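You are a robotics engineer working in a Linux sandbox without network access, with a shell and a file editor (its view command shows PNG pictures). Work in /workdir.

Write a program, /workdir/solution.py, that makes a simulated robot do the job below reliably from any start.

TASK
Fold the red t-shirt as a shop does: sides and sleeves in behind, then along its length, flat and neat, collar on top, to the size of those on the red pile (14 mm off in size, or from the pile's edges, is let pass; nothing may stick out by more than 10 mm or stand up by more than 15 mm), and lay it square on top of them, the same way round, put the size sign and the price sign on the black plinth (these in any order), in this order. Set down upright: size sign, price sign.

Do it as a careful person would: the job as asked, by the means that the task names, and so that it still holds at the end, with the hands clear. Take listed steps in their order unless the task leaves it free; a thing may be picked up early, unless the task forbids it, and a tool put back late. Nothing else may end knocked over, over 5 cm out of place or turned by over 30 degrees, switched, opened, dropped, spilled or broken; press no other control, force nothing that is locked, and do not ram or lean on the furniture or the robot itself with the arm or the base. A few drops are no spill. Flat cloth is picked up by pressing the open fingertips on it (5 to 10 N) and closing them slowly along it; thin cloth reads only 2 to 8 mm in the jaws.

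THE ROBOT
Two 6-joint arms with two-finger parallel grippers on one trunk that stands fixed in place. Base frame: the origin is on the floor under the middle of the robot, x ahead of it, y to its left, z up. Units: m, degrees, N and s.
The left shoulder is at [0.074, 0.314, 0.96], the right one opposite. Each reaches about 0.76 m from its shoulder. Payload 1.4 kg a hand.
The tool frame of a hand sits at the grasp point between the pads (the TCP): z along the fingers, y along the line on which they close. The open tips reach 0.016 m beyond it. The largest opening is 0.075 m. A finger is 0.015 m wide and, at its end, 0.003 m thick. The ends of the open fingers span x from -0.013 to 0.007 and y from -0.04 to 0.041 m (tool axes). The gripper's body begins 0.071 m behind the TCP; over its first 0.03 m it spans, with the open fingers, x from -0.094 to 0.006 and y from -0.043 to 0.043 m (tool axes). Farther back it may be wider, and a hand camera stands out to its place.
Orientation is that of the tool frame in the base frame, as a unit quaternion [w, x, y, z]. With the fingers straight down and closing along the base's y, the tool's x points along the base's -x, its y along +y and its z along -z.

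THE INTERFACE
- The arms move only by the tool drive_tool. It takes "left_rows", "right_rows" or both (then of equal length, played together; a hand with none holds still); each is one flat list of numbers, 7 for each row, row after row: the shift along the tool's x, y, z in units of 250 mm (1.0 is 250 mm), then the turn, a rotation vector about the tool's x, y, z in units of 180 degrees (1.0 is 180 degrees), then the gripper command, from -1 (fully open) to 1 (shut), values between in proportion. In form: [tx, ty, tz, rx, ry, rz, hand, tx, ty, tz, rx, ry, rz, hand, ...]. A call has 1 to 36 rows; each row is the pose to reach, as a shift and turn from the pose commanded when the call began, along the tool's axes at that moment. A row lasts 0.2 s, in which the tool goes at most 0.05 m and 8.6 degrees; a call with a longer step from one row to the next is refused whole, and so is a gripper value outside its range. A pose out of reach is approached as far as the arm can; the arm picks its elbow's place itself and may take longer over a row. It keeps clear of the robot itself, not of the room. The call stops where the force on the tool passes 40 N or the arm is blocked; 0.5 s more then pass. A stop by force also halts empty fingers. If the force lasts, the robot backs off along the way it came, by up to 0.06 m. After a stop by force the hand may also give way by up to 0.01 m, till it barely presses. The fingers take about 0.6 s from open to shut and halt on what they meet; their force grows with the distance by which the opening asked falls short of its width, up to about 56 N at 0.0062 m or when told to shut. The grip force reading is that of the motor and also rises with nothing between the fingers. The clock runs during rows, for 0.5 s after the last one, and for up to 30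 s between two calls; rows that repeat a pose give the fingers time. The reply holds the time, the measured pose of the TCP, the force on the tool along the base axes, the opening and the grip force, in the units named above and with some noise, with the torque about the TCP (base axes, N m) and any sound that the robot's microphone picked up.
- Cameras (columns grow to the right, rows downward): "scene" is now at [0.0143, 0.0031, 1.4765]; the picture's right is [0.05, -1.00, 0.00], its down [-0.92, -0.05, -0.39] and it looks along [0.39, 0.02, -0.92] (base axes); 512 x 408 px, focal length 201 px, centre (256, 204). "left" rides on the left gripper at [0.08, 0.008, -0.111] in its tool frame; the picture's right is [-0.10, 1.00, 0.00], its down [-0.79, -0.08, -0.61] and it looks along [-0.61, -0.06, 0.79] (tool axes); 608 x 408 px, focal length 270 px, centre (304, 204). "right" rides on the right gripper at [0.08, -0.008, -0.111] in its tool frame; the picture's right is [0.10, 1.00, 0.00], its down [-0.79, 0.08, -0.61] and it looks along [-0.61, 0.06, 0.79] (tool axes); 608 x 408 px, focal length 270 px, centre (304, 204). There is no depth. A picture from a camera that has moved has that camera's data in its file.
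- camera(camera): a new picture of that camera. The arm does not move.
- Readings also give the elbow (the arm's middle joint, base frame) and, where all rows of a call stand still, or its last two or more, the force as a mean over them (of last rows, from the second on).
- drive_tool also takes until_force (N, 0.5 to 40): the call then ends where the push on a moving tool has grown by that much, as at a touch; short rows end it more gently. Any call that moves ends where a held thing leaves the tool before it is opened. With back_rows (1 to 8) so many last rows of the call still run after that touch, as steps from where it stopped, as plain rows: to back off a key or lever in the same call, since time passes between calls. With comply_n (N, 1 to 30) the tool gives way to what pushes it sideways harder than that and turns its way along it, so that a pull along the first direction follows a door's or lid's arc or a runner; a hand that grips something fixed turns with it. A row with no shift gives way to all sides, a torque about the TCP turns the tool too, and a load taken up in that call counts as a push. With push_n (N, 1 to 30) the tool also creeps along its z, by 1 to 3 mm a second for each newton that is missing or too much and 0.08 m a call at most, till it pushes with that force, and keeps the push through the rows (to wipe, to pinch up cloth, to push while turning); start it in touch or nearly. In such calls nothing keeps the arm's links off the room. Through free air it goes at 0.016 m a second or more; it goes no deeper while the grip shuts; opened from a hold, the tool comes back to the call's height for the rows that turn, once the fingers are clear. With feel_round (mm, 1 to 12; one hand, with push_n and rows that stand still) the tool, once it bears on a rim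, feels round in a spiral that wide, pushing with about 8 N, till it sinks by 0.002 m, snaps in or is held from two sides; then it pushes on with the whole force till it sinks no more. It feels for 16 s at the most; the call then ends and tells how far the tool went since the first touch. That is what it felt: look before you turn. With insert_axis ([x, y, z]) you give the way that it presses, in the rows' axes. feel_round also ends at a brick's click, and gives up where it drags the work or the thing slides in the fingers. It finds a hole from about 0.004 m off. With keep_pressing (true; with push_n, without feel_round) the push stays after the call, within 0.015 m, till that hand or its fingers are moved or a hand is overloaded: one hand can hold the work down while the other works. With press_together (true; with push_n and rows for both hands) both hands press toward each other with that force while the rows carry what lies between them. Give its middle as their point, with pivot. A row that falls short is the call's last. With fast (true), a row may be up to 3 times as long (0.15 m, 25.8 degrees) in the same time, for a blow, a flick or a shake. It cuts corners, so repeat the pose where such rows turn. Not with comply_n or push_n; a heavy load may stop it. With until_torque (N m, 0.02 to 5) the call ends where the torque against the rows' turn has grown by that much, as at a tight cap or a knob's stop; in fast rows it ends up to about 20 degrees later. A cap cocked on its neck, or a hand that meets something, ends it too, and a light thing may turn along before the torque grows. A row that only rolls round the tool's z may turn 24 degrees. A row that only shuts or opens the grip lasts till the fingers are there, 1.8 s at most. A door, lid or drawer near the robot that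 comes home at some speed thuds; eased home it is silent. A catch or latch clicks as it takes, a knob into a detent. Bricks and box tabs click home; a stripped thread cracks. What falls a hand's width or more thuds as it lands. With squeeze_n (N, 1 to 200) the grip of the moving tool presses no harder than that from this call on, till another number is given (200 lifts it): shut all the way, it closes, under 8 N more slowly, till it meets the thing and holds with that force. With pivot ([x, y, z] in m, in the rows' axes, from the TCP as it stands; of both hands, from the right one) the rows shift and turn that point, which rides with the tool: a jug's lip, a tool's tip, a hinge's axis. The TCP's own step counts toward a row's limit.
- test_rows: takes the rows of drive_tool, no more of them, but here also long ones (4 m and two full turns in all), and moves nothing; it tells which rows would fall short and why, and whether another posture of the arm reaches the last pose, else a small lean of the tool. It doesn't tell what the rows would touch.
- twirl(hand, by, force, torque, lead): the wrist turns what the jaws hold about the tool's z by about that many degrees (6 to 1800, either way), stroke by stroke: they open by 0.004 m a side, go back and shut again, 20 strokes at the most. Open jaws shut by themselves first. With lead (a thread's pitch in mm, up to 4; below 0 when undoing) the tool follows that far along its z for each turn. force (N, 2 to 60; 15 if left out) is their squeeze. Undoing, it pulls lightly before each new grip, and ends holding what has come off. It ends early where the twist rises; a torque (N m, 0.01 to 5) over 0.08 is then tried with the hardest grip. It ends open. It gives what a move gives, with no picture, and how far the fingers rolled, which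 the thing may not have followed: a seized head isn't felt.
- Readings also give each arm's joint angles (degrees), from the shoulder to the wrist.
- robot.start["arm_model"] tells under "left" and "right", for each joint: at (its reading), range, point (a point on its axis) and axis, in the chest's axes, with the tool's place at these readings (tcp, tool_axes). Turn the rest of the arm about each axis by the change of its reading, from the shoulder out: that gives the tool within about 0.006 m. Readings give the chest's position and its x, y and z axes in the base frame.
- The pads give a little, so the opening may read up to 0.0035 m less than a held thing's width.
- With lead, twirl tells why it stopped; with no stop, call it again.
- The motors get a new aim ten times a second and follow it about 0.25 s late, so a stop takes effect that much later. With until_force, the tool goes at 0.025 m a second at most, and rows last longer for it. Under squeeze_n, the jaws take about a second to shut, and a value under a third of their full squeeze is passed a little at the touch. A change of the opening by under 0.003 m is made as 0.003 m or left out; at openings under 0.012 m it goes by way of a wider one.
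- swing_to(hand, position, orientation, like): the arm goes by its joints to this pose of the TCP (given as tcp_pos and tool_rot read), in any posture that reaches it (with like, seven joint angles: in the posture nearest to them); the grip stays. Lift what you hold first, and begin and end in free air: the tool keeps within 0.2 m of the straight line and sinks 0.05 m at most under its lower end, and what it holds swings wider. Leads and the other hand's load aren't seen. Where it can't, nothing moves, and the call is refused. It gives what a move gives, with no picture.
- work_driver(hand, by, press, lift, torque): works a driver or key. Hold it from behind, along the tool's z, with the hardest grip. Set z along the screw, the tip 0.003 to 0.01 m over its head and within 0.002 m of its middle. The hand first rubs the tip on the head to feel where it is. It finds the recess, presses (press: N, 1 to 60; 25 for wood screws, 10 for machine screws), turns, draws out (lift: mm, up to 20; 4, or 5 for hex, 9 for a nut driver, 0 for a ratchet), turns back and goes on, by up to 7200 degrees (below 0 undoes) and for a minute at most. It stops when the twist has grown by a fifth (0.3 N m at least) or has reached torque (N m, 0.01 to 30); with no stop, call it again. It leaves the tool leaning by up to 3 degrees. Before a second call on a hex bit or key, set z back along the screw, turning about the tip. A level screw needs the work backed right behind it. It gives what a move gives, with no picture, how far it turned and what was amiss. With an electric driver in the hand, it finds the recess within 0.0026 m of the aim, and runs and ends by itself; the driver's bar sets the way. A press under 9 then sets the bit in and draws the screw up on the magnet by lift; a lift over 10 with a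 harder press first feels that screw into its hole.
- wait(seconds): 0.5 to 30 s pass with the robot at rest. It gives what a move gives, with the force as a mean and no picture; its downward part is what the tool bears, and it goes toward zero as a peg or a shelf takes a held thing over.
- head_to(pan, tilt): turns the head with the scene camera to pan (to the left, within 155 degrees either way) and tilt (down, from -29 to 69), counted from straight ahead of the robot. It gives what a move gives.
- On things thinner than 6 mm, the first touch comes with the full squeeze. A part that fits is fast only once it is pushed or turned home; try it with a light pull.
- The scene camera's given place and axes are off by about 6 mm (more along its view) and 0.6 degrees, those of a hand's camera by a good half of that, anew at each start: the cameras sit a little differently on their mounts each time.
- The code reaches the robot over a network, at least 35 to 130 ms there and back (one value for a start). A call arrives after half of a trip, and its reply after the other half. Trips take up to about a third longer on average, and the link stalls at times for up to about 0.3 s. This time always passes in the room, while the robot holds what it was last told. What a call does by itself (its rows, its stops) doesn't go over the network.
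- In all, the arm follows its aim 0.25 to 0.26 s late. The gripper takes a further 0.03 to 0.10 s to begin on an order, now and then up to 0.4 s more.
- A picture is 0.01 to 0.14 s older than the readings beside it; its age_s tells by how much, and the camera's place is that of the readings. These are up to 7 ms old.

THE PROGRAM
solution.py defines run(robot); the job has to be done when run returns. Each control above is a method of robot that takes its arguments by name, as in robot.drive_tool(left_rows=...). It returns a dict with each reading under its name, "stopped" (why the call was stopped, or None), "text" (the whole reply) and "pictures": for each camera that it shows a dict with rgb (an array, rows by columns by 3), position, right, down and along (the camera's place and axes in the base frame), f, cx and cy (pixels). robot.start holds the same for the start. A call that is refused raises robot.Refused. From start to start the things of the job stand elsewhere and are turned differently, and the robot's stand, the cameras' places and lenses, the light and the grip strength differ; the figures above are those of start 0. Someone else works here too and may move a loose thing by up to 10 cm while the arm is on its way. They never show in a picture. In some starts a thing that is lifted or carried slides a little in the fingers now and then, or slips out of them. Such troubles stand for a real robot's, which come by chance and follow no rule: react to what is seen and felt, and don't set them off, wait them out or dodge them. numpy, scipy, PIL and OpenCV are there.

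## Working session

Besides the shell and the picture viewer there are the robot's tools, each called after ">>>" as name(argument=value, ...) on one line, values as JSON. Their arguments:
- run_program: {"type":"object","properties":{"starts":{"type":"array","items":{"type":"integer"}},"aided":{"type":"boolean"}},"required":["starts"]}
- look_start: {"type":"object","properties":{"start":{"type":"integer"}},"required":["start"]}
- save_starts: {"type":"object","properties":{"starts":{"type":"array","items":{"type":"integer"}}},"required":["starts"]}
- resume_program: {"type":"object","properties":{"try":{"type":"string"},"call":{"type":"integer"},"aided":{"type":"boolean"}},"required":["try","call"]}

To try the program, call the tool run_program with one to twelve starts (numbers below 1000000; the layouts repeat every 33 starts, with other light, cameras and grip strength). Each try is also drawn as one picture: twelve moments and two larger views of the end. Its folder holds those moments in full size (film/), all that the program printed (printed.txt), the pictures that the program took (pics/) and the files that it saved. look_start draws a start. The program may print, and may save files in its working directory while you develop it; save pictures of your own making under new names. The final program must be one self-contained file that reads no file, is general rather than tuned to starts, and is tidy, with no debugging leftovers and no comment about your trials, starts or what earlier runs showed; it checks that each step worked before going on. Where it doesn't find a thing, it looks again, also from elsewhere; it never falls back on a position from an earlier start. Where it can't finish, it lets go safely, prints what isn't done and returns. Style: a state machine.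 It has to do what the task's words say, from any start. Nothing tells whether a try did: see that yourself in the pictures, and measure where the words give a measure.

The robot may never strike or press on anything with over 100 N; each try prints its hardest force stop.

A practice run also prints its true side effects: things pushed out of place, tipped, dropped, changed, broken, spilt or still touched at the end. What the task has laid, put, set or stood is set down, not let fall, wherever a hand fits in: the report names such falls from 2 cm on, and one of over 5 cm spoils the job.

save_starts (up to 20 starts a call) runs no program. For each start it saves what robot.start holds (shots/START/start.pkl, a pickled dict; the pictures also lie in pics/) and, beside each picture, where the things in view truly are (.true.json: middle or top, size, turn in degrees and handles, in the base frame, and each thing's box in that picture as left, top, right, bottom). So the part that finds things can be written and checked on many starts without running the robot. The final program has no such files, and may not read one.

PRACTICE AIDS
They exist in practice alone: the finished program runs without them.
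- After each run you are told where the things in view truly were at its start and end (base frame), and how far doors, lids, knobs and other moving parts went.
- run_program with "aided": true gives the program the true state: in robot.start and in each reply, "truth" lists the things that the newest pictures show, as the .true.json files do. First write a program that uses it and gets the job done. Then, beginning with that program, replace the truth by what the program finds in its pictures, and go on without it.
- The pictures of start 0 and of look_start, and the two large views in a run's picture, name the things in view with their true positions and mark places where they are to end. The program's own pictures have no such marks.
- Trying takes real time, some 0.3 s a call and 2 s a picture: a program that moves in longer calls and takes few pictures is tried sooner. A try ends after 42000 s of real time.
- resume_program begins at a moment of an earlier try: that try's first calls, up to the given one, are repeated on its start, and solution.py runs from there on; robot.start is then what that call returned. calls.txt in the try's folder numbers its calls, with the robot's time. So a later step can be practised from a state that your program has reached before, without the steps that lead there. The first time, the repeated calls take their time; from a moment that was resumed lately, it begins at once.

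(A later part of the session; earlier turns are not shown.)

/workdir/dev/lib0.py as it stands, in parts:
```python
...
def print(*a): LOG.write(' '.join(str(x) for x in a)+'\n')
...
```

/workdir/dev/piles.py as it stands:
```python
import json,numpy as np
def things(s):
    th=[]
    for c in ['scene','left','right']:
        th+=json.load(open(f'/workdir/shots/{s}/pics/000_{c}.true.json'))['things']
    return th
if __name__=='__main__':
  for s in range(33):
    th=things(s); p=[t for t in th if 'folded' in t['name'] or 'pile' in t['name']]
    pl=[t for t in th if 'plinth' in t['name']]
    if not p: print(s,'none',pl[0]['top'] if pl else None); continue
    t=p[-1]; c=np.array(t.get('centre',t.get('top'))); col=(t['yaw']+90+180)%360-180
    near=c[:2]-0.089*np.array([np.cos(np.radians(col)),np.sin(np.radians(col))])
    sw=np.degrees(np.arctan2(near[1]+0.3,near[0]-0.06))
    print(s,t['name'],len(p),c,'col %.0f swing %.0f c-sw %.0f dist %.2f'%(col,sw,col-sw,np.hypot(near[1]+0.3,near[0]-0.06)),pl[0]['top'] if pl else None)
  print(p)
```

View /workdir/dev/m.png

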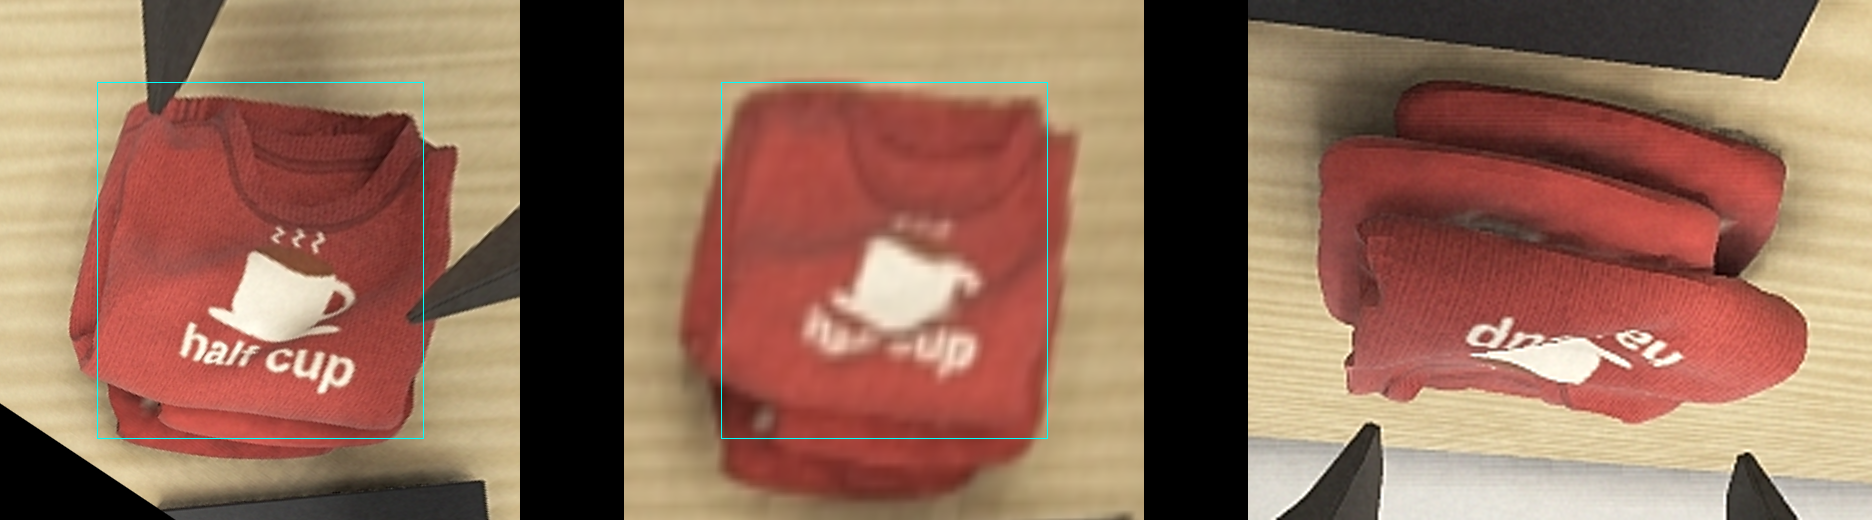

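```bash
cd /workdir && for s in 856 889 988; do grep -E "PROF|sleeve|grip|SLEEVE" runs/032_start$s/log.txt | cut -c1-150; echo; done; python3 - <<'EOF'
import sys; sys.path.insert(0,'/workdir/dev')
from piles import things
for t in things(31)[:7]: print(t)
EOF
ls runs/045_start988 runs/045_start988/pics | head -50
```

```text
  PROF corner         L   77   80   82  115  nan  147  100 | R  134  134  134  134  nan  nan  130 | W  211  214  216  249  nan  nan  230
SLEEVE {'hand': 'left', 'half': 0.078, 's': 0.65, 'du': -0.012, 'dv': 0.022, 'arc': 0.5, 'sweep': 0.013, 'end': 0.018, 'early': 1.0, 'eyaw': np.float6
  sleeve (0.3608 -0.0487 13.6) 33 33 swing 17.3
  grip 0.2436789933550811 0.18090739784125903
  PROF held           L   77   80   85  nan   80  nan  nan | R  134  134  134  134  nan  nan  126 | W  211  214  219  nan  nan  nan  nan
  PROF leftdone       L   77   80   85   84   80   72   68 | R  134  134  134  134  nan  nan  126 | W  211  214  220  218  nan  nan  193
  PROF corner         L   73   77   83   84   79   72   65 | R   86   86   99  118  nan  nan  104 | W  159  163  182  201  nan  nan  168
SLEEVE {'hand': 'right', 'half': 0.078, 's': 0.65, 'du': -0.012, 'dv': 0.022, 'arc': 0.5, 'sweep': 0.016, 'end': 0.018, 'early': 1.0, 'eyaw': np.float
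  sleeve (0.3335 0.0806 -10.9) 39 174 swing 6.2
  grip 0.24840797578412158 0.18054160540604255
  PROF held           L   73   77   84   84   78   69   64 | R   84   83   83  nan  nan  nan  nan | W  158  160  166  nan  nan  nan  nan
  PROF rightdone      L   74   76   83   84   78   69   61 | R   85   85   86   82   81   85   84 | W  158  161  169  166  159  154  145

  PROF corner         L   69   75   79  125  nan  151  102 | R  134  134  134  134  nan  nan  129 | W  203  209  213  258  nan  nan  231
SLEEVE {'hand': 'left', 'half': 0.078, 's': 0.82, 'du': -0.012, 'dv': 0.022, 'arc': 0.5, 'sweep': 0.013, 'end': 0.018, 'early': 1.0, 'eyaw': np.float6
  sleeve (0.3338 -0.0153 6.7) 35 35 swing 9.5
  grip 0.2559320386179491 0.19122072558638026
  PROF held           L   69   77   87   82   68  nan  nan | R  135  135  134  134  nan  nan  124 | W  204  212  221  216  nan  nan  nan
  PROF leftdone       L   69   78   88   80   82   74   71 | R  135  135  134  134  nan  nan  122 | W  204  213  222  214  nan  nan  194
  PROF corner         L   69   77   85   81   81   72   66 | R   76   80   86  127  nan  154  102 | W  144  157  172  208  nan  225  168
SLEEVE {'hand': 'right', 'half': 0.078, 's': 0.82, 'du': -0.012, 'dv': 0.022, 'arc': 0.5, 'sweep': 0.016, 'end': 0.018, 'early': 1.0, 'eyaw': np.float
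  sleeve (0.3427 0.0967 -12.9) 37 146 swing 10.9
  grip 0.26258086389457164 0.18584602145078175
  PROF held           L   69   77   86   82   79   68   61 | R   80   84   86  nan  nan  nan  nan | W  149  161  171  nan  nan  nan  nan
  PROF rightdone      L   69   77   85   81   79   67   59 | R   80   85   87   84   84   85   85 | W  149  162  173  165  163  153  144

  PROF corner         L   76   78   84  123  nan  151  104 | R  133  134  134  134  nan  nan  132 | W  210  212  218  257  nan  nan  236
SLEEVE {'hand': 'left', 'half': 0.078, 's': 0.82, 'du': 0.0, 'dv': 0.018, 'arc': 0.5, 'sweep': 0.013, 'end': 0.018, 'early': 1.0, 'eyaw': np.float64(-
  sleeve (0.3580 -0.0422 12.7) 41 41 swing 15.3
  grip 0.2571759770517453 0.18833393318731037
  PROF held           L   77   80   83   79   70  nan  nan | R  134  134  134  134  nan  nan  128 | W  211  214  217  213  nan  nan  nan
  PROF leftdone       L   77   80   83   78   74   69   64 | R  134  134  134  134  nan  nan  126 | W  211  214  217  212  nan  nan  190
  PROF corner         L   73   78   83   80   78   73   67 | R   86   90   92  100  nan  154  110 | W  160  168  175  180  nan  227  176
SLEEVE {'hand': 'right', 'half': 0.078, 's': 0.82, 'du': 0.0, 'dv': 0.018, 'arc': 0.5, 'sweep': 0.016, 'end': 0.018, 'early': 1.0, 'eyaw': np.float64(
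  sleeve (0.3411 0.0888 -11.4) 43 187 swing 7.1
  grip 0.2637386856091688 0.1868037053257721
  PROF held           L   74   78   82   80   76   70   64 | R   83   85   81   75  nan  nan  nan | W  158  164  163  155  nan  nan  nan
  PROF rightdone      L   74   78   83   79   77   68   63 | R   85   87   84   80   77   79   79 | W  159  165  166  159  153  148  141

{'name': 'red t-shirt', 'centre': [0.51, 0.028, 0.742], 'corners': [[0.586, -0.186, 0.743], [0.609, 0.232, 0.743], [0.335, 0.172, 0.745], [0.32, -0.097, 0.742]], 'top_z': 0.749, 'own_corners': [[0.32, -0.097, 0.742], [0.335, 0.172, 0.745], [0.609, 0.232, 0.743], [0.586, -0.186, 0.743]], 'lies_open': 1.0, 'neck': [0.67, 0.019, 0.742], 'box': [208, 156, 313, 236]}
{'name': 'size sign', 'centre': [0.4, 0.465, 0.761], 'size': [0.052, 0.026, 0.042], 'yaw': -28.0, 'tilt': 0, 'foot_top_z': [0.74, 0.782], 'box': [126, 194, 146, 213]}
{'name': 'black plinth', 'top': [0.365, -0.34, 0.755], 'size': [0.184, 0.07], 'yaw': -90.0}
{'name': 'price sign', 'centre': [0.527, 0.283, 0.761], 'size': [0.052, 0.026, 0.042], 'yaw': 75.0, 'tilt': 0, 'foot_top_z': [0.74, 0.782], 'box': [184, 171, 202, 186]}
{'name': 'folded red t-shirt', 'centre': [0.522, -0.304, 0.77], 'size': [0.163, 0.178, 0.02], 'yaw': -96.0, 'tilt': 0, 'foot_top_z': [0.76, 0.78], 'box': [326, 184, 368, 209]}
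{'name': 'folded red t-shirt', 'centre': [0.518, -0.306, 0.75], 'size': [0.163, 0.178, 0.02], 'yaw': -99.0, 'tilt': 0, 'foot_top_z': [0.738, 0.762], 'box': [323, 182, 363, 213]}
{'name': 'red t-shirt', 'centre': [0.51, 0.028, 0.742], 'corners': [[0.586, -0.186, 0.743], [0.609, 0.232, 0.743], [0.335, 0.172, 0.745], [0.32, -0.097, 0.742]], 'top_z': 0.749, 'own_corners': [[0.32, -0.097, 0.742], [0.335, 0.172, 0.745], [0.609, 0.232, 0.743], [0.586, -0.186, 0.743]], 'lies_open': 1.0, 'neck': [0.67, 0.019, 0.742], 'box': [0, 176, 139, 312]}
runs/045_start988:
calls.txt
film
film.png
log.txt
pics
printed.txt
solution.py
v01_look_s.json
v01_look_s.png
v02_look_s.json
v02_look_s.png
v03_dragged_s.json
v03_dragged_s.png
v04_look_s.json
v04_look_s.png
v05_lifted_r.json
v05_lifted_r.png
v06_lifted_l.json
v06_lifted_l.png
v07_half_r.json
v07_half_r.png
v08_half_l.json
v08_half_l.png
v09_laid_r.json
v09_laid_r.png
v10_laid_l.json
v10_laid_l.png
v11_finaltop_r.json
v11_finaltop_r.png
v12_finalside_r.json
v12_finalside_r.png
v13_final_s.json
v13_final_s.png

runs/045_start988/pics:
190_scene.json
190_scene.png
191_scene.json
191_scene.png
200_scene.json
200_scene.png
202_scene.json
202_scene.png
209_right.json
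209_right.png
210_left.json
210_left.png
212_right.json
212_right.png
```

```bash
cd /workdir && ls && wc -l src/*.py dev/h*.py dev/dbg.py && cat dev/b.sh dev/bb.sh && cat src/a_geom.py src/b_view.py
```

```text
__pycache__
dev
pics
runs
shots
solution.py
src
start0
  157 src/a_geom.py
  165 src/b_view.py
   85 src/b_view2.py
  133 src/c_cal.py
  155 src/d_arms.py
  109 src/e_fold.py
   13 dev/h11.py
   20 dev/h12.py
   28 dev/h14.py
   37 dev/h15.py
   44 dev/h16.py
   34 dev/h17.py
  126 dev/h18.py
   53 dev/h19.py
   50 dev/h20.py
   53 dev/h21.py
   26 dev/h22.py
   12 dev/h9.py
   39 dev/handerr.py
   97 dev/dbg.py
 1436 total
#!/bin/sh
cd /workdir; cat src/[a-x]_*.py dev/dbg.py "$@" > solution.py; python3 -m py_compile solution.py && echo built
#!/bin/sh
cd /workdir; dev/b.sh dev/h11.py dev/h12.py dev/h15.py dev/h16.py dev/h18.py dev/h19.py dev/h20.py dev/h21.py dev/h22.py "$@"
import cv2
import numpy as np
from scipy import ndimage, optimize, spatial, stats
from scipy.spatial.transform import Rotation

# ---------------------------------------------------------------- geometry

HANDS = ("left", "right")
SIGN = {"left": 1, "right": -1}
UP = np.array([0.0, 0.0, 1.0])
TABLE = 0.74  # height of the table top in the calibrated frame
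TIP = np.array([0.003, 0.0, 0.016])  # middle of the fingertips, tool frame
FULL_OPEN = 0.075
UPPER_ARM, FOREARM, WRIST, HAND, FINGER_OFFSET = 0.264, 0.2522, 0.074, 0.1663, 0.044
ELBOW_OFFSET = 13.76


class Failed(Exception):
    """A step did not work."""


def vec(*values):
    return np.array(values, float)


def unit(v):
    return v / np.linalg.norm(v)


def wrap(angle, period=360):
    return (angle + period / 2) % period - period / 2


def bearing(v):
    return np.degrees(np.arctan2(v[1], v[0]))


def turn(axis, degrees):
    return Rotation.from_euler(axis, degrees, degrees=True).as_matrix()


def exp_turn(rotvec):
    return Rotation.from_rotvec(rotvec).as_matrix()


def log_turn(matrix):
    return Rotation.from_matrix(matrix).as_rotvec()


def attitude(yaw, tilt=0.0, side=0.0):
    """Fingers down and closing across the heading `yaw`, leaning ahead by `tilt` and to the left by `side`."""
    return turn("z", yaw) @ turn("y", -tilt) @ turn("x", side) @ np.diag([-1.0, 1.0, -1.0])


class Frame:
    """A place and a heading on the table: u runs along the heading, v to its left."""

    def __init__(self, origin, yaw):
        self.origin = vec(origin[0], origin[1], TABLE)
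        self.yaw = yaw
        self.axes = turn("z", yaw)

    def at(self, u, v, z=0.0):
        return self.origin + self.axes @ vec(u, v, z)

    def local(self, points):
        return (np.asarray(points)[..., :2] - self.origin[:2]) @ self.axes[:2, :2]

    def world(self, points):
        return np.asarray(points) @ self.axes[:2, :2].T + self.origin[:2]

    def moved(self, u, v, yaw=0.0):
        return Frame(self.at(u, v), self.yaw + yaw)


def arm_base(hand):
    return vec(0.06, 0.3 * SIGN[hand], 0.9602)


class Posture:
    """The arm's elbow-up posture for a pose of the TCP."""

    def __init__(self, hand, pos, rot):
        self.pos, self.rot, self.base = pos, rot, arm_base(hand)
        fingers = rot[:, 2]
        self.cuff = pos - HAND * fingers - FINGER_OFFSET * rot[:, 0]
        swing = bearing(self.cuff - self.base)
        out, self.across, _ = turn("z", swing).T
        pitch = np.arctan2(fingers[2], fingers @ out)
        link = out * np.cos(pitch) + UP * np.sin(pitch)
        self.wrist = self.cuff - WRIST * link
        self.shoulder = self.base + 0.02 * out
        ahead, above = (self.wrist - self.shoulder) @ out, self.wrist[2] - self.shoulder[2]
        span = np.hypot(ahead, above)
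        bend = np.arccos(np.clip((span**2 - UPPER_ARM**2 - FOREARM**2) / (2 * UPPER_ARM * FOREARM), -1, 1))
        rise = np.arctan2(above, ahead) + np.arctan2(FOREARM * np.sin(bend), UPPER_ARM + FOREARM * np.cos(bend))
        self.elbow = self.shoulder + UPPER_ARM * (out * np.cos(rise) + UP * np.sin(rise))
        self.pivot = np.cross(self.across, link)
        roll = np.arctan2(rot[:, 0] @ np.cross(fingers, self.pivot), rot[:, 0] @ self.pivot)
        sway = np.arcsin(np.clip(fingers @ self.across, -1, 1))
        lean, fold = 90 - np.degrees(rise), np.degrees(bend) + ELBOW_OFFSET
        self.joints = vec(swing, lean, fold, 90 - lean - fold - np.degrees(pitch), np.degrees(sway), np.degrees(roll))
        self.slack = UPPER_ARM + FOREARM - span

    def reachable(self, slack=0.012):
        return self.slack >= slack and bool(np.all(np.abs(self.joints) <= (140, 112, 168, 84, 75, 113)))

    def error_model(self):
        """How the true pose (shift, turn) follows from joint offsets, sag under gravity and a shift of the base."""
        axes = np.array([UP, self.across, self.across, self.across, -self.pivot, self.rot[:, 2]])
        points = np.array([self.base, self.shoulder, self.elbow, self.wrist, self.cuff, self.cuff])
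        jacobian = np.vstack([np.cross(axes, self.pos - points).T, axes.T])
        centres = [(self.shoulder + self.elbow) / 2, (self.elbow + self.wrist) / 2, (self.wrist + self.cuff) / 2,
                   self.cuff + 0.06 * self.rot[:, 2]]
        masses = (1.3, 1.0, 0.45, 1.1)
        load = [sum(m * axes[j] @ np.cross(c - points[j], -9.8 * UP) for c, m in zip(centres[j - 1:], masses[j - 1:]))
                for j in range(1, 5)]
        return np.hstack([jacobian, jacobian[:, 1:5] * load / (10, 5, 1, 0.3), np.eye(6)[:, :3]])


def forward(hand, joints):
    """The pose of the TCP for the joint angles of a Posture."""
    swing, lean, fold, pitch, sway, roll = joints
    rot = turn("z", swing)
    pos = arm_base(hand) + 0.02 * rot[:, 0]
    for angle, length in ((lean, UPPER_ARM), (fold - ELBOW_OFFSET, FOREARM), (pitch + ELBOW_OFFSET, WRIST)):
        rot = rot @ turn("y", angle)
        pos = pos + length * rot[:, 2]
    rot = rot @ turn("x", -sway) @ turn("z", roll)
    return pos + rot @ vec(FINGER_OFFSET, 0, HAND), rot


def reachable(hand, tip, rot, slack=0.012):
    return Posture(hand, tip - rot @ TIP, rot).reachable(slack)


def lean_to_reach(hand, tip, rot, axis=None, most=50, slack=0.014):
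    """`rot` leaned as little as needed to reach `tip`: about `axis`, or else straight away from the shoulder."""
    away = np.cross(unit((tip - arm_base(hand)) * (1, 1, 0)), UP)
    axis = away if axis is None else axis * np.sign(axis @ away)
    for angle in np.radians(np.arange(0, most + 0.1, 0.5)):
        leaned = exp_turn(axis * angle) @ rot
        if reachable(hand, tip, leaned, slack):
            return leaned
    raise Failed(f"the {hand} hand can't reach {np.round(tip, 2)}")


def polygon_offsets(points, polygon):
    """Each point's signed offset from the nearest side of a polygon, that side's normal, and the distance."""
    sides = np.roll(polygon, -1, 0) - polygon
    rel = points[:, None] - polygon
    rel = rel - np.clip((rel * sides).sum(-1) / (sides**2).sum(-1), 0, 1)[..., None] * sides
    nearest = np.linalg.norm(rel, axis=-1).argmin(1)
    rel = rel[np.arange(len(points)), nearest]
    normals = (sides[:, ::-1] * (-1, 1) / np.linalg.norm(sides, axis=1, keepdims=True))[nearest]
    return (rel * normals).sum(1), normals, np.linalg.norm(rel, axis=1)


# ---------------------------------------------------------------- pictures

class View:
    """A picture and the pose of its camera."""

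    def __init__(self, picture):
        self.rgb = np.ascontiguousarray(picture["rgb"])
        self.origin = np.array(picture["position"], float)
        axes = np.column_stack([picture["right"], picture["down"], picture["along"]])
        self.axes = Rotation.from_matrix(axes).as_matrix()
        self.focal = picture["f"]
        self.centre = vec(picture["cx"], picture["cy"]) - 0.5

    def corrected(self, mount, error=np.zeros(6), about=np.zeros(3)):
        """The view with its carrier moved by `error` about a point, and the camera moved by `mount` on it."""
        view = object.__new__(View)
        view.__dict__.update(self.__dict__)
        twist = exp_turn(error[3:])
        axes = twist @ self.axes
        view.origin = about + error[:3] + twist @ (self.origin - about) + axes @ mount[:3]
        view.axes = axes @ exp_turn(mount[3:])
        return view

    def project(self, points):
        local = (points - self.origin) @ self.axes
        return self.centre + self.focal * local[..., :2] / np.maximum(local[..., 2:], 1e-6)

    def rays(self, pixels):
        plane = (np.asarray(pixels, float) - self.centre) / self.focal
        return np.concatenate([plane, np.ones_like(plane[..., :1])], -1) @ self.axes.T

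    def lift(self, pixels, height):
        """The points at `height` over the table that the pixels show."""
        rays = self.rays(pixels)
        return self.origin + rays * (TABLE + height - self.origin[2]) / np.minimum(rays[..., 2:], -1e-3)

    def pixels(self):
        return np.moveaxis(np.indices(self.rgb.shape[:2])[::-1], 0, -1)

    def ground(self, height):
        return self.lift(self.pixels(), height)

    def sample(self, image, points):
        pixels = self.project(points).astype(np.float32)
        return cv2.remap(image, pixels[..., 0], pixels[..., 1], cv2.INTER_LINEAR)

    def redness(self):
        rgb = self.rgb.astype(np.float32)
        return (rgb[..., 0] - rgb[..., 1]) / (rgb[..., 0] + rgb[..., 1] + 10)

    def red_mask(self):
        """Red cloth; the yellow sign is told from it by its lack of blue."""
        rgb = cv2.GaussianBlur(self.rgb, (0, 0), 0.7).astype(np.float32)
        red, green, blue = np.moveaxis(rgb, -1, 0)
        return ((red - green) / (red + green + 10) > 0.25) & (green - blue < red - green)

    def cloth_edges(self):
        """The border between red cloth and the bare table, to a fraction of a pixel."""
        redness, mask = self.redness(), self.red_mask()
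        contours = cv2.findContours(mask.astype(np.uint8), cv2.RETR_EXTERNAL, cv2.CHAIN_APPROX_NONE)[0]
        pixels = np.vstack([np.zeros((0, 2), int)] + [c[:, 0] for c in contours if len(c) > 60])
        smooth = cv2.GaussianBlur(redness, (0, 0), 1.2)
        inward = np.column_stack([cv2.Sobel(smooth, cv2.CV_32F, *d)[pixels[:, 1], pixels[:, 0]]
                                  for d in ((1, 0), (0, 1))])
        inward /= np.linalg.norm(inward, axis=1, keepdims=True) + 1e-9
        line = (pixels[:, None] + np.arange(-5, 5.1, 0.25)[:, None] * inward[:, None]).T[::-1]
        profile = ndimage.map_coordinates(redness, line, order=1, cval=np.nan)
        bright = ndimage.map_coordinates(self.rgb[..., 0].astype(np.float32), line, order=1)
        low, high = profile[:6].mean(0), profile[-6:].mean(0)
        shift = 5.125 - 0.25 * np.clip((profile - low) / (high - low + 1e-6), 0, 1).sum(0)
        good = (high - low > 0.2) & (np.abs(shift) < 2.5) & (bright[:6].mean(0) > 0.8 * bright[-6:].mean(0))
        return (pixels + shift[:, None] * inward)[good]


def table_grid(step, height, xs=(0.1, 0.9), ys=(-0.8, 0.8)):
    x, y = np.meshgrid(np.arange(*xs, step), np.arange(*ys, step), indexing="ij")
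    return np.stack([x, y, np.full_like(x, TABLE + height)], -1)


# Half the outline of the open t-shirt, from the middle of the hem to the middle of the collar.
HALF_SHIRT = np.array([(0, 134.6), (205.6, 133.8), (191, 170), (265, 214), (275, 200), (296.3, 162), (318.3, 114.5),
                       (344.4, 54.5), (354.5, 45.7), (345.8, 29.5), (342, 16)]) / 1000
SHIRT = np.vstack([HALF_SHIRT, [(0.341, 0)], HALF_SHIRT[::-1] * (1, -1)])
CLOTH = 0.002  # height of the flat shirt's edge


def off_cuffs(local):
    return (np.abs(local[:, 1]) < 0.165) | (local[:, 0] > 0.264)


def fit_outline(points, frame, polygon, keep=None, scales=(0.01, 0.005, 0.002, 0.002)):
    """Moves `frame` till its polygon lies on the points; also gives how many of them lie on it."""
    for scale in np.repeat(scales, 3):
        local = frame.local(points)
        offset, normal, distance = polygon_offsets(local, polygon)
        weight = (distance < 5 * scale) / (1 + (offset / scale) ** 2) * (keep(local) if keep else 1)
        rows = np.column_stack([normal, normal[:, 1] * local[:, 0] - normal[:, 0] * local[:, 1]])
        step = np.linalg.solve(rows.T @ (rows * weight[:, None]) + np.diag([0.1, 0.1, 0.001]),
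                               rows.T @ (weight * offset))
        frame = frame.moved(step[0], step[1], np.degrees(step[2]))
    return frame, int((distance < 0.004).sum())


def match_outline(view, mask, polygon, height, yaws):
    """Where on the table the polygon covers the mask best, and how well."""
    step = 0.005
    middle = (polygon.min(0) + polygon.max(0)) / 2
    half = int(np.linalg.norm(polygon - middle, axis=1).max() / step) + 6
    grid = table_grid(step, height, xs=(0.0, 1.0))
    seen = view.sample(mask.astype(np.float32), grid)
    best = (0.0, None)
    for yaw in yaws:
        inside = np.zeros((2 * half + 1,) * 2, np.uint8)
        corners = Frame((0, 0), yaw).world(polygon - middle) / step + half
        cv2.fillPoly(inside, [np.round(corners[:, ::-1]).astype(np.int32)], 1)
        kernel = 2.0 * inside - cv2.dilate(inside, np.ones((7, 7)))
        score = cv2.filter2D(seen, -1, kernel.astype(np.float32) / inside.sum(), borderType=cv2.BORDER_CONSTANT)
        if score.max() > best[0]:
            best = (score.max(), Frame(grid[np.unravel_index(score.argmax(), score.shape)], yaw).moved(*-middle))
    return best


def find_open_shirt(view):
    """The frame of the open shirt: origin in the middle of the hem, heading to the collar."""
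    score, frame = match_outline(view, view.red_mask(), SHIRT, CLOTH, range(-45, 46, 3))
    if score < 0.75:
        raise Failed("no open red t-shirt in view")
    return fit_outline(view.lift(view.cloth_edges(), CLOTH), frame, SHIRT, off_cuffs)[0]


# A shop-folded shirt: its size, and its outline around its middle.
WIDTH, LENGTH = 0.163, 0.178
HALF_FOLDED = np.array([(-85, 55), (-76, 68), (-30, 76), (40, 77), (62, 74), (73, 57), (83, 41), (75, 22)]) / 1000
FOLDED = np.vstack([HALF_FOLDED, HALF_FOLDED[::-1] * (1, -1)])
PILE_TOP = 0.04


def red_blobs(view):
    """Masks of the red things on the table that are about as large as a folded shirt."""
    labels, count = ndimage.label(ndimage.binary_fill_holes(view.red_mask()))
    seen = view.sample(labels.astype(np.float32), table_grid(0.005, 0.02))
    return [labels == k for k in range(1, count + 1) if 0.6 < (seen == k).sum() * 0.005**2 / (WIDTH * LENGTH) < 1.7]


def block_edges(view, frame, polygon, top):
    """The border of a rounded block; on the sides that face the camera it is the foot, on the others the top."""
    pixels = view.cloth_edges()
    local = frame.local(view.lift(pixels, top / 2))
    _, normals, distance = polygon_offsets(local, polygon)
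    facing = ((frame.local(view.origin) - local) * normals).sum(1) > 0
    return view.lift(pixels, np.where(facing, 0.008, top - 0.008)[:, None])[distance < 0.03]


def find_block(view, polygon, top, near=None):
    """The frame of a folded shirt or a pile of them: the one nearest to `near`, and heading about as that does."""
    yaws = range(-48, 49, 3) if near is None else near.yaw + np.arange(-42, 43, 3)
    found = [match_outline(view, blob, polygon * 1.05, top / 2, yaws) for blob in red_blobs(view)]
    found = [(score, frame) for score, frame in found if score > 0.75]
    if not found:
        raise Failed("no folded red t-shirt in view")
    frame = max(found, key=lambda f: f[0] if near is None else -np.linalg.norm(f[1].origin - near.origin))[1]
    for _ in range(2):
        frame = fit_outline(block_edges(view, frame, polygon, top), frame, polygon, scales=(0.008, 0.004))[0]
    return frame
```

```bash
cd /workdir && cat src/b_view2.py src/c_cal.py
```

```text
SIGN_SIZE = vec(0.052, 0.026, 0.042)
SIGN_NAMES = ("size sign", "price sign")  # the white one and the yellow one
CORNERS = np.array([(-1, 1), (1, 1), (1, -1), (-1, -1)])
PLINTH, PLINTH_TOP = CORNERS * (0.035, 0.092), 0.015


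def tints(view):
    """How blue, how warm and how light each pixel is, next to the wood of the table."""
    rgb = cv2.GaussianBlur(view.rgb.astype(np.float32), (0, 0), 0.6) + 4
    x, y, _ = np.moveaxis(view.ground(0), -1, 0)
    wood = (np.abs(x - 0.55) < 0.22) & (np.abs(y) < 0.55) & ~view.red_mask()
    if wood.sum() < 2000:
        raise Failed("the table is not in view")
    wood &= rgb[..., 1] > 0.6 * np.percentile(rgb[wood, 1], 90)
    return [tint / np.median(tint[wood]) for tint in (rgb[..., 2] / rgb[..., 1], rgb[..., 0] / rgb[..., 1], rgb[..., 1])]


def inside(points, polygon):
    """How deep the points lie within a convex polygon whose corners run clockwise."""
    sides = np.roll(polygon, -1, 0) - polygon
    normals = sides[:, ::-1] * (1, -1) / np.linalg.norm(sides, axis=1, keepdims=True)
    return (points[..., :2] @ normals.T - (polygon * normals).sum(1)).min(-1)


def hull(points):
    return points[spatial.ConvexHull(points).vertices[::-1]]


def find_table(view):
    """The outline of the table top, a little inside its edges."""
    blue, warm, light = tints(view)
    wood = (np.abs(blue - 1) < 0.07) & (np.abs(warm - 1) < 0.05) & (light > 0.5)
    labels, count = ndimage.label(ndimage.binary_opening(wood, np.ones((5, 5))))
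    if not count:
        raise Failed("the table is not in view")
    return hull(view.ground(0)[ndimage.binary_erosion(labels == np.bincount(labels[labels > 0]).argmax()), :2])


def find_plinth(view, table):
    dark = (tints(view)[2] < 0.45) & ~view.red_mask() & (inside(view.ground(0), table) > 0)
    score, frame = match_outline(view, dark, PLINTH, PLINTH_TOP / 2, range(-30, 31, 3))
    if score < 0.6:
        raise Failed("the black plinth is not in view")
    return frame


def find_sign(view, table, name, base=0.0):
    """The frame of a sign that stands upright `base` over the table: origin in its middle, heading along it."""
    blue, _, light = tints(view)
    white = name == SIGN_NAMES[0]
    if white:
        cloth = ndimage.binary_dilation(ndimage.binary_fill_holes(view.red_mask()))
        strength = np.clip((blue - 1.03) / 0.11, 0, 1) * np.clip((light - 0.45) / 0.2, 0, 1) * ~cloth
    else:
        strength = np.clip((0.9 - blue) / 0.3, 0, 1)
    top = view.ground(base + SIGN_SIZE[2])
    labels, _ = ndimage.label(ndimage.binary_opening(strength > 0.6, np.ones((3, 3))) & (inside(top, table) > 0))

    def drawn(pose, pixels):
        frame = Frame(pose[:2], pose[2] * 1000)
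        faces = [view.project(np.array([frame.at(*corner, base + z) for corner in CORNERS * SIGN_SIZE[:2] / 2]))
                 for z in (0, SIGN_SIZE[2])]
        whole, lid = (np.clip(0.5 + inside(pixels, hull(p)) / 2, 0, 1) for p in (np.vstack(faces), faces[1]))
        return 0.4 * whole + 0.6 * lid if white else whole

    best = (0.3, None)
    for label, box in enumerate(ndimage.find_objects(labels), 1):
        blob = top[labels == label, :2]
        if not 0.025 < np.ptp(blob, axis=0).max() < 0.12:
            continue
        margin = (box[0].stop - box[0].start + box[1].stop - box[1].start) // 5 + 2
        window = tuple(slice(max(s.start - margin, 0), s.stop + margin) for s in box)
        pixels, seen = view.pixels()[window], strength[window]
        for yaw in (0, 0.06, 0.12):
            fit = optimize.least_squares(lambda pose: (drawn(pose, pixels) - seen).ravel(), np.r_[blob.mean(0), yaw],
                                         x_scale=0.01, max_nfev=20)
            misfit = 2 * fit.cost / (drawn(fit.x, pixels) ** 2).sum().clip(1)
            if misfit < best[0]:
                best = (misfit, Frame(fit.x[:2], wrap(fit.x[2] * 1000, 180)))
    if best[1] is None:
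        raise Failed(f"the {name} is not in view, or not upright")
    best[1].misfit = best[0]
    return best[1]

# ---------------------------------------------------------------- calibration

ARM_MEAN = np.r_[0, -0.02, 0.005, 0, 0, 0, 0.014, 0.004, 0.008, 0.003, 0, 0, 0]
ARM_SPREAD = np.r_[0.012, 0.012, 0.012, 0.04, 0.04, 0.06, 0.006, 0.005, 0.005, 0.003, 0.003, 0.003, 0.006]
MOUNT_SPREAD = np.r_[0.004, 0.004, 0.006, 0.006, 0.006, 0.006]
HAND_CAMERA = vec(0.08, 0, -0.111)
FINGER_ENDS = np.array([(0.006, -0.039, 0.0155), (0.006, 0.039, 0.0155)])


def mount_model(view, about):
    """How a camera's shift and turn on its mount move the view, as a shift of `about` and a turn."""
    return np.block([[view.axes, np.cross(view.axes.T, about - view.origin).T], [np.zeros((3, 3)), view.axes]])


def survey_poses(hand, shirt, count):
    """Poses from which the hand's camera sees the shirt, chosen to show the arm's errors best."""
    rng = np.random.default_rng(0)
    candidates = []
    for _ in range(1500):
        rot = attitude(rng.uniform(-130, 130), rng.uniform(-15, 45), rng.uniform(-30, 30))
        aim = shirt.at(rng.uniform(0.08, 0.22), rng.uniform(-0.06, 0.06))
        pos = aim - rot @ (vec(-0.35, 0, 0.94) * rng.uniform(0.2, 0.34) + HAND_CAMERA)
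        posture = Posture(hand, pos, rot)
        if posture.reachable(0.02) and pos[2] > TABLE + 0.12 and min(pos[0], posture.cuff[0]) > 0.24:
            candidates.append((posture, posture.error_model() / vec(2, 2, 2, 8, 8, 8)[:, None] * 1000))
    if len(candidates) < count:
        raise Failed(f"the {hand} hand can't get a view of the t-shirt")
    known, chosen = np.diag(ARM_SPREAD**-2), []
    for _ in range(count):
        gains = [np.linalg.slogdet(known + model.T @ model)[1] for _, model in candidates]
        posture, model = candidates.pop(int(np.argmax(gains)))
        known += model.T @ model
        chosen.append(posture)
    return sorted(chosen, key=lambda posture: posture.joints[5] * -SIGN[hand])


def find_finger_ends(views, expected):
    """The pixels of the open fingers' ends: the top of what stays dark in all the views."""
    still = np.percentile([view.rgb.max(-1) for view in views], 85, axis=0)
    found = []
    for column, row in np.round(expected).astype(int):
        patch = still[row - 30:row + 40, column - 25:column + 26]
        labels, _ = ndimage.label(patch < (patch.min() + np.median(patch[:10])) / 2)
        rows, columns = np.nonzero(labels == np.bincount(labels[labels > 0]).argmax())
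        found.append((column - 25 + columns[rows <= rows.min() + 1].mean(), row - 30 + rows.min() - 0.5))
    return np.array(found)


class Calibration:
    """Where hands and cameras truly are, given the readings."""

    def __init__(self):
        self.arm = {hand: ARM_MEAN.copy() for hand in HANDS}
        self.mount = {camera: np.zeros(6) for camera in HANDS + ("scene",)}

    def error(self, hand, pos, rot):
        return Posture(hand, pos, rot).error_model() @ self.arm[hand]

    def to_true(self, hand, pos, rot):
        error = self.error(hand, pos, rot)
        return pos + error[:3], exp_turn(error[3:]) @ rot

    def to_read(self, hand, pos, rot):
        read = pos, rot
        for _ in range(3):
            error = self.error(hand, *read)
            read = pos - error[:3], exp_turn(-error[3:]) @ rot
        return read

    def view(self, camera, view, pose):
        if camera == "scene":
            return view.corrected(self.mount[camera])
        return view.corrected(self.mount[camera], self.error(camera, *pose), pose[0])

    def fit(self, shots, shirt):
        """Adjusts all errors till every shot (camera, view, pose) shows the open shirt in one place.

        Gives the shirt's frame and the share of each shot's edge points that fit.
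        """
        blocks = [self.arm["left"], self.mount["left"], self.arm["right"], self.mount["right"], self.mount["scene"]]
        columns = {"left": np.arange(19), "right": np.arange(19, 38), "scene": np.arange(38, 44)}
        mean = np.r_[ARM_MEAN, np.zeros(6), ARM_MEAN, np.zeros(12)]
        spread = np.r_[ARM_SPREAD, MOUNT_SPREAD, ARM_SPREAD, MOUNT_SPREAD, 0.015, 0.015, 0.02, 0.012, 0.012, 0.012]
        edges = [view.cloth_edges() for _, view, _ in shots]
        edges = [e[::len(e) // 250 + 1] for e in edges]
        fingers = {}
        for hand in HANDS:
            own = [shot for shot in shots if shot[0] == hand]
            _, view, (pos, rot) = own[0]
            ends = pos + FINGER_ENDS @ rot.T
            fingers[hand] = view, ends, find_finger_ends([shot[1] for shot in own], view.project(ends))

        for scale in (20, 15, 10, 6, 4, 2, 1.5, 1, 0.7, 0.7, 0.7, 0.7):
            normal = np.diag(np.r_[spread**-2, 1, 1, 1])
            pull = np.r_[(mean - np.concatenate(blocks)) / spread**2, 0, 0, 0]
            shares = []
            for (camera, raw, pose), pixels in zip(shots, edges):
                view = self.view(camera, raw, pose)
                points = view.lift(pixels, CLOTH)
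                local = shirt.local(points)
                offset, outward, distance = polygon_offsets(local, SHIRT)
                rays = points - view.origin
                slope = outward @ shirt.axes[:, :2].T
                slope[:, 2] = -(slope * rays).sum(1) / rays[:, 2]
                about = view.origin if pose is None else pose[0]
                model = mount_model(view, about)
                if pose is not None:
                    model = np.hstack([Posture(camera, *pose).error_model(), model])
                rows = np.zeros((len(points), 47))
                rows[:, columns[camera]] = np.hstack([slope, np.cross(points - about, slope)]) @ model
                rows[:, 44:] = np.column_stack([-outward, outward[:, 0] * local[:, 1] - outward[:, 1] * local[:, 0]])
                per_metre = view.focal / (rays @ view.axes[:, 2]) / np.linalg.norm(slope, axis=1)
                near = (distance < 0.04) & off_cuffs(local)
                weight = 0.1 * near * per_metre**2 / (1 + (offset * per_metre / scale) ** 2)
                normal += rows.T @ (rows * weight[:, None])
                pull -= rows.T @ (weight * offset)
                shares.append((distance < 0.004).sum() / max(near.sum(), 30))
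            for hand, (raw, ends, pixels) in fingers.items():
                miss = (raw.corrected(self.mount[hand]).project(ends) - pixels).ravel()
                rows = np.zeros((4, 47))
                for k, nudge in enumerate(np.eye(6) * 1e-4):
                    nudged = (raw.corrected(self.mount[hand] + nudge).project(ends) - pixels).ravel()
                    rows[:, columns[hand][13 + k]] = (nudged - miss) / 1e-4
                weight = 1 / (1 + (np.abs(miss).max() / (3 * scale + 3)) ** 2)
                normal += weight * rows.T @ rows
                pull -= weight * rows.T @ miss
            step = np.linalg.solve(normal, pull)
            for block, change in zip(blocks, np.split(step, (13, 19, 32, 38, 44))):
                block += change
            shirt = shirt.moved(step[44], step[45], np.degrees(step[46]))
        return shirt, np.array(shares)
```

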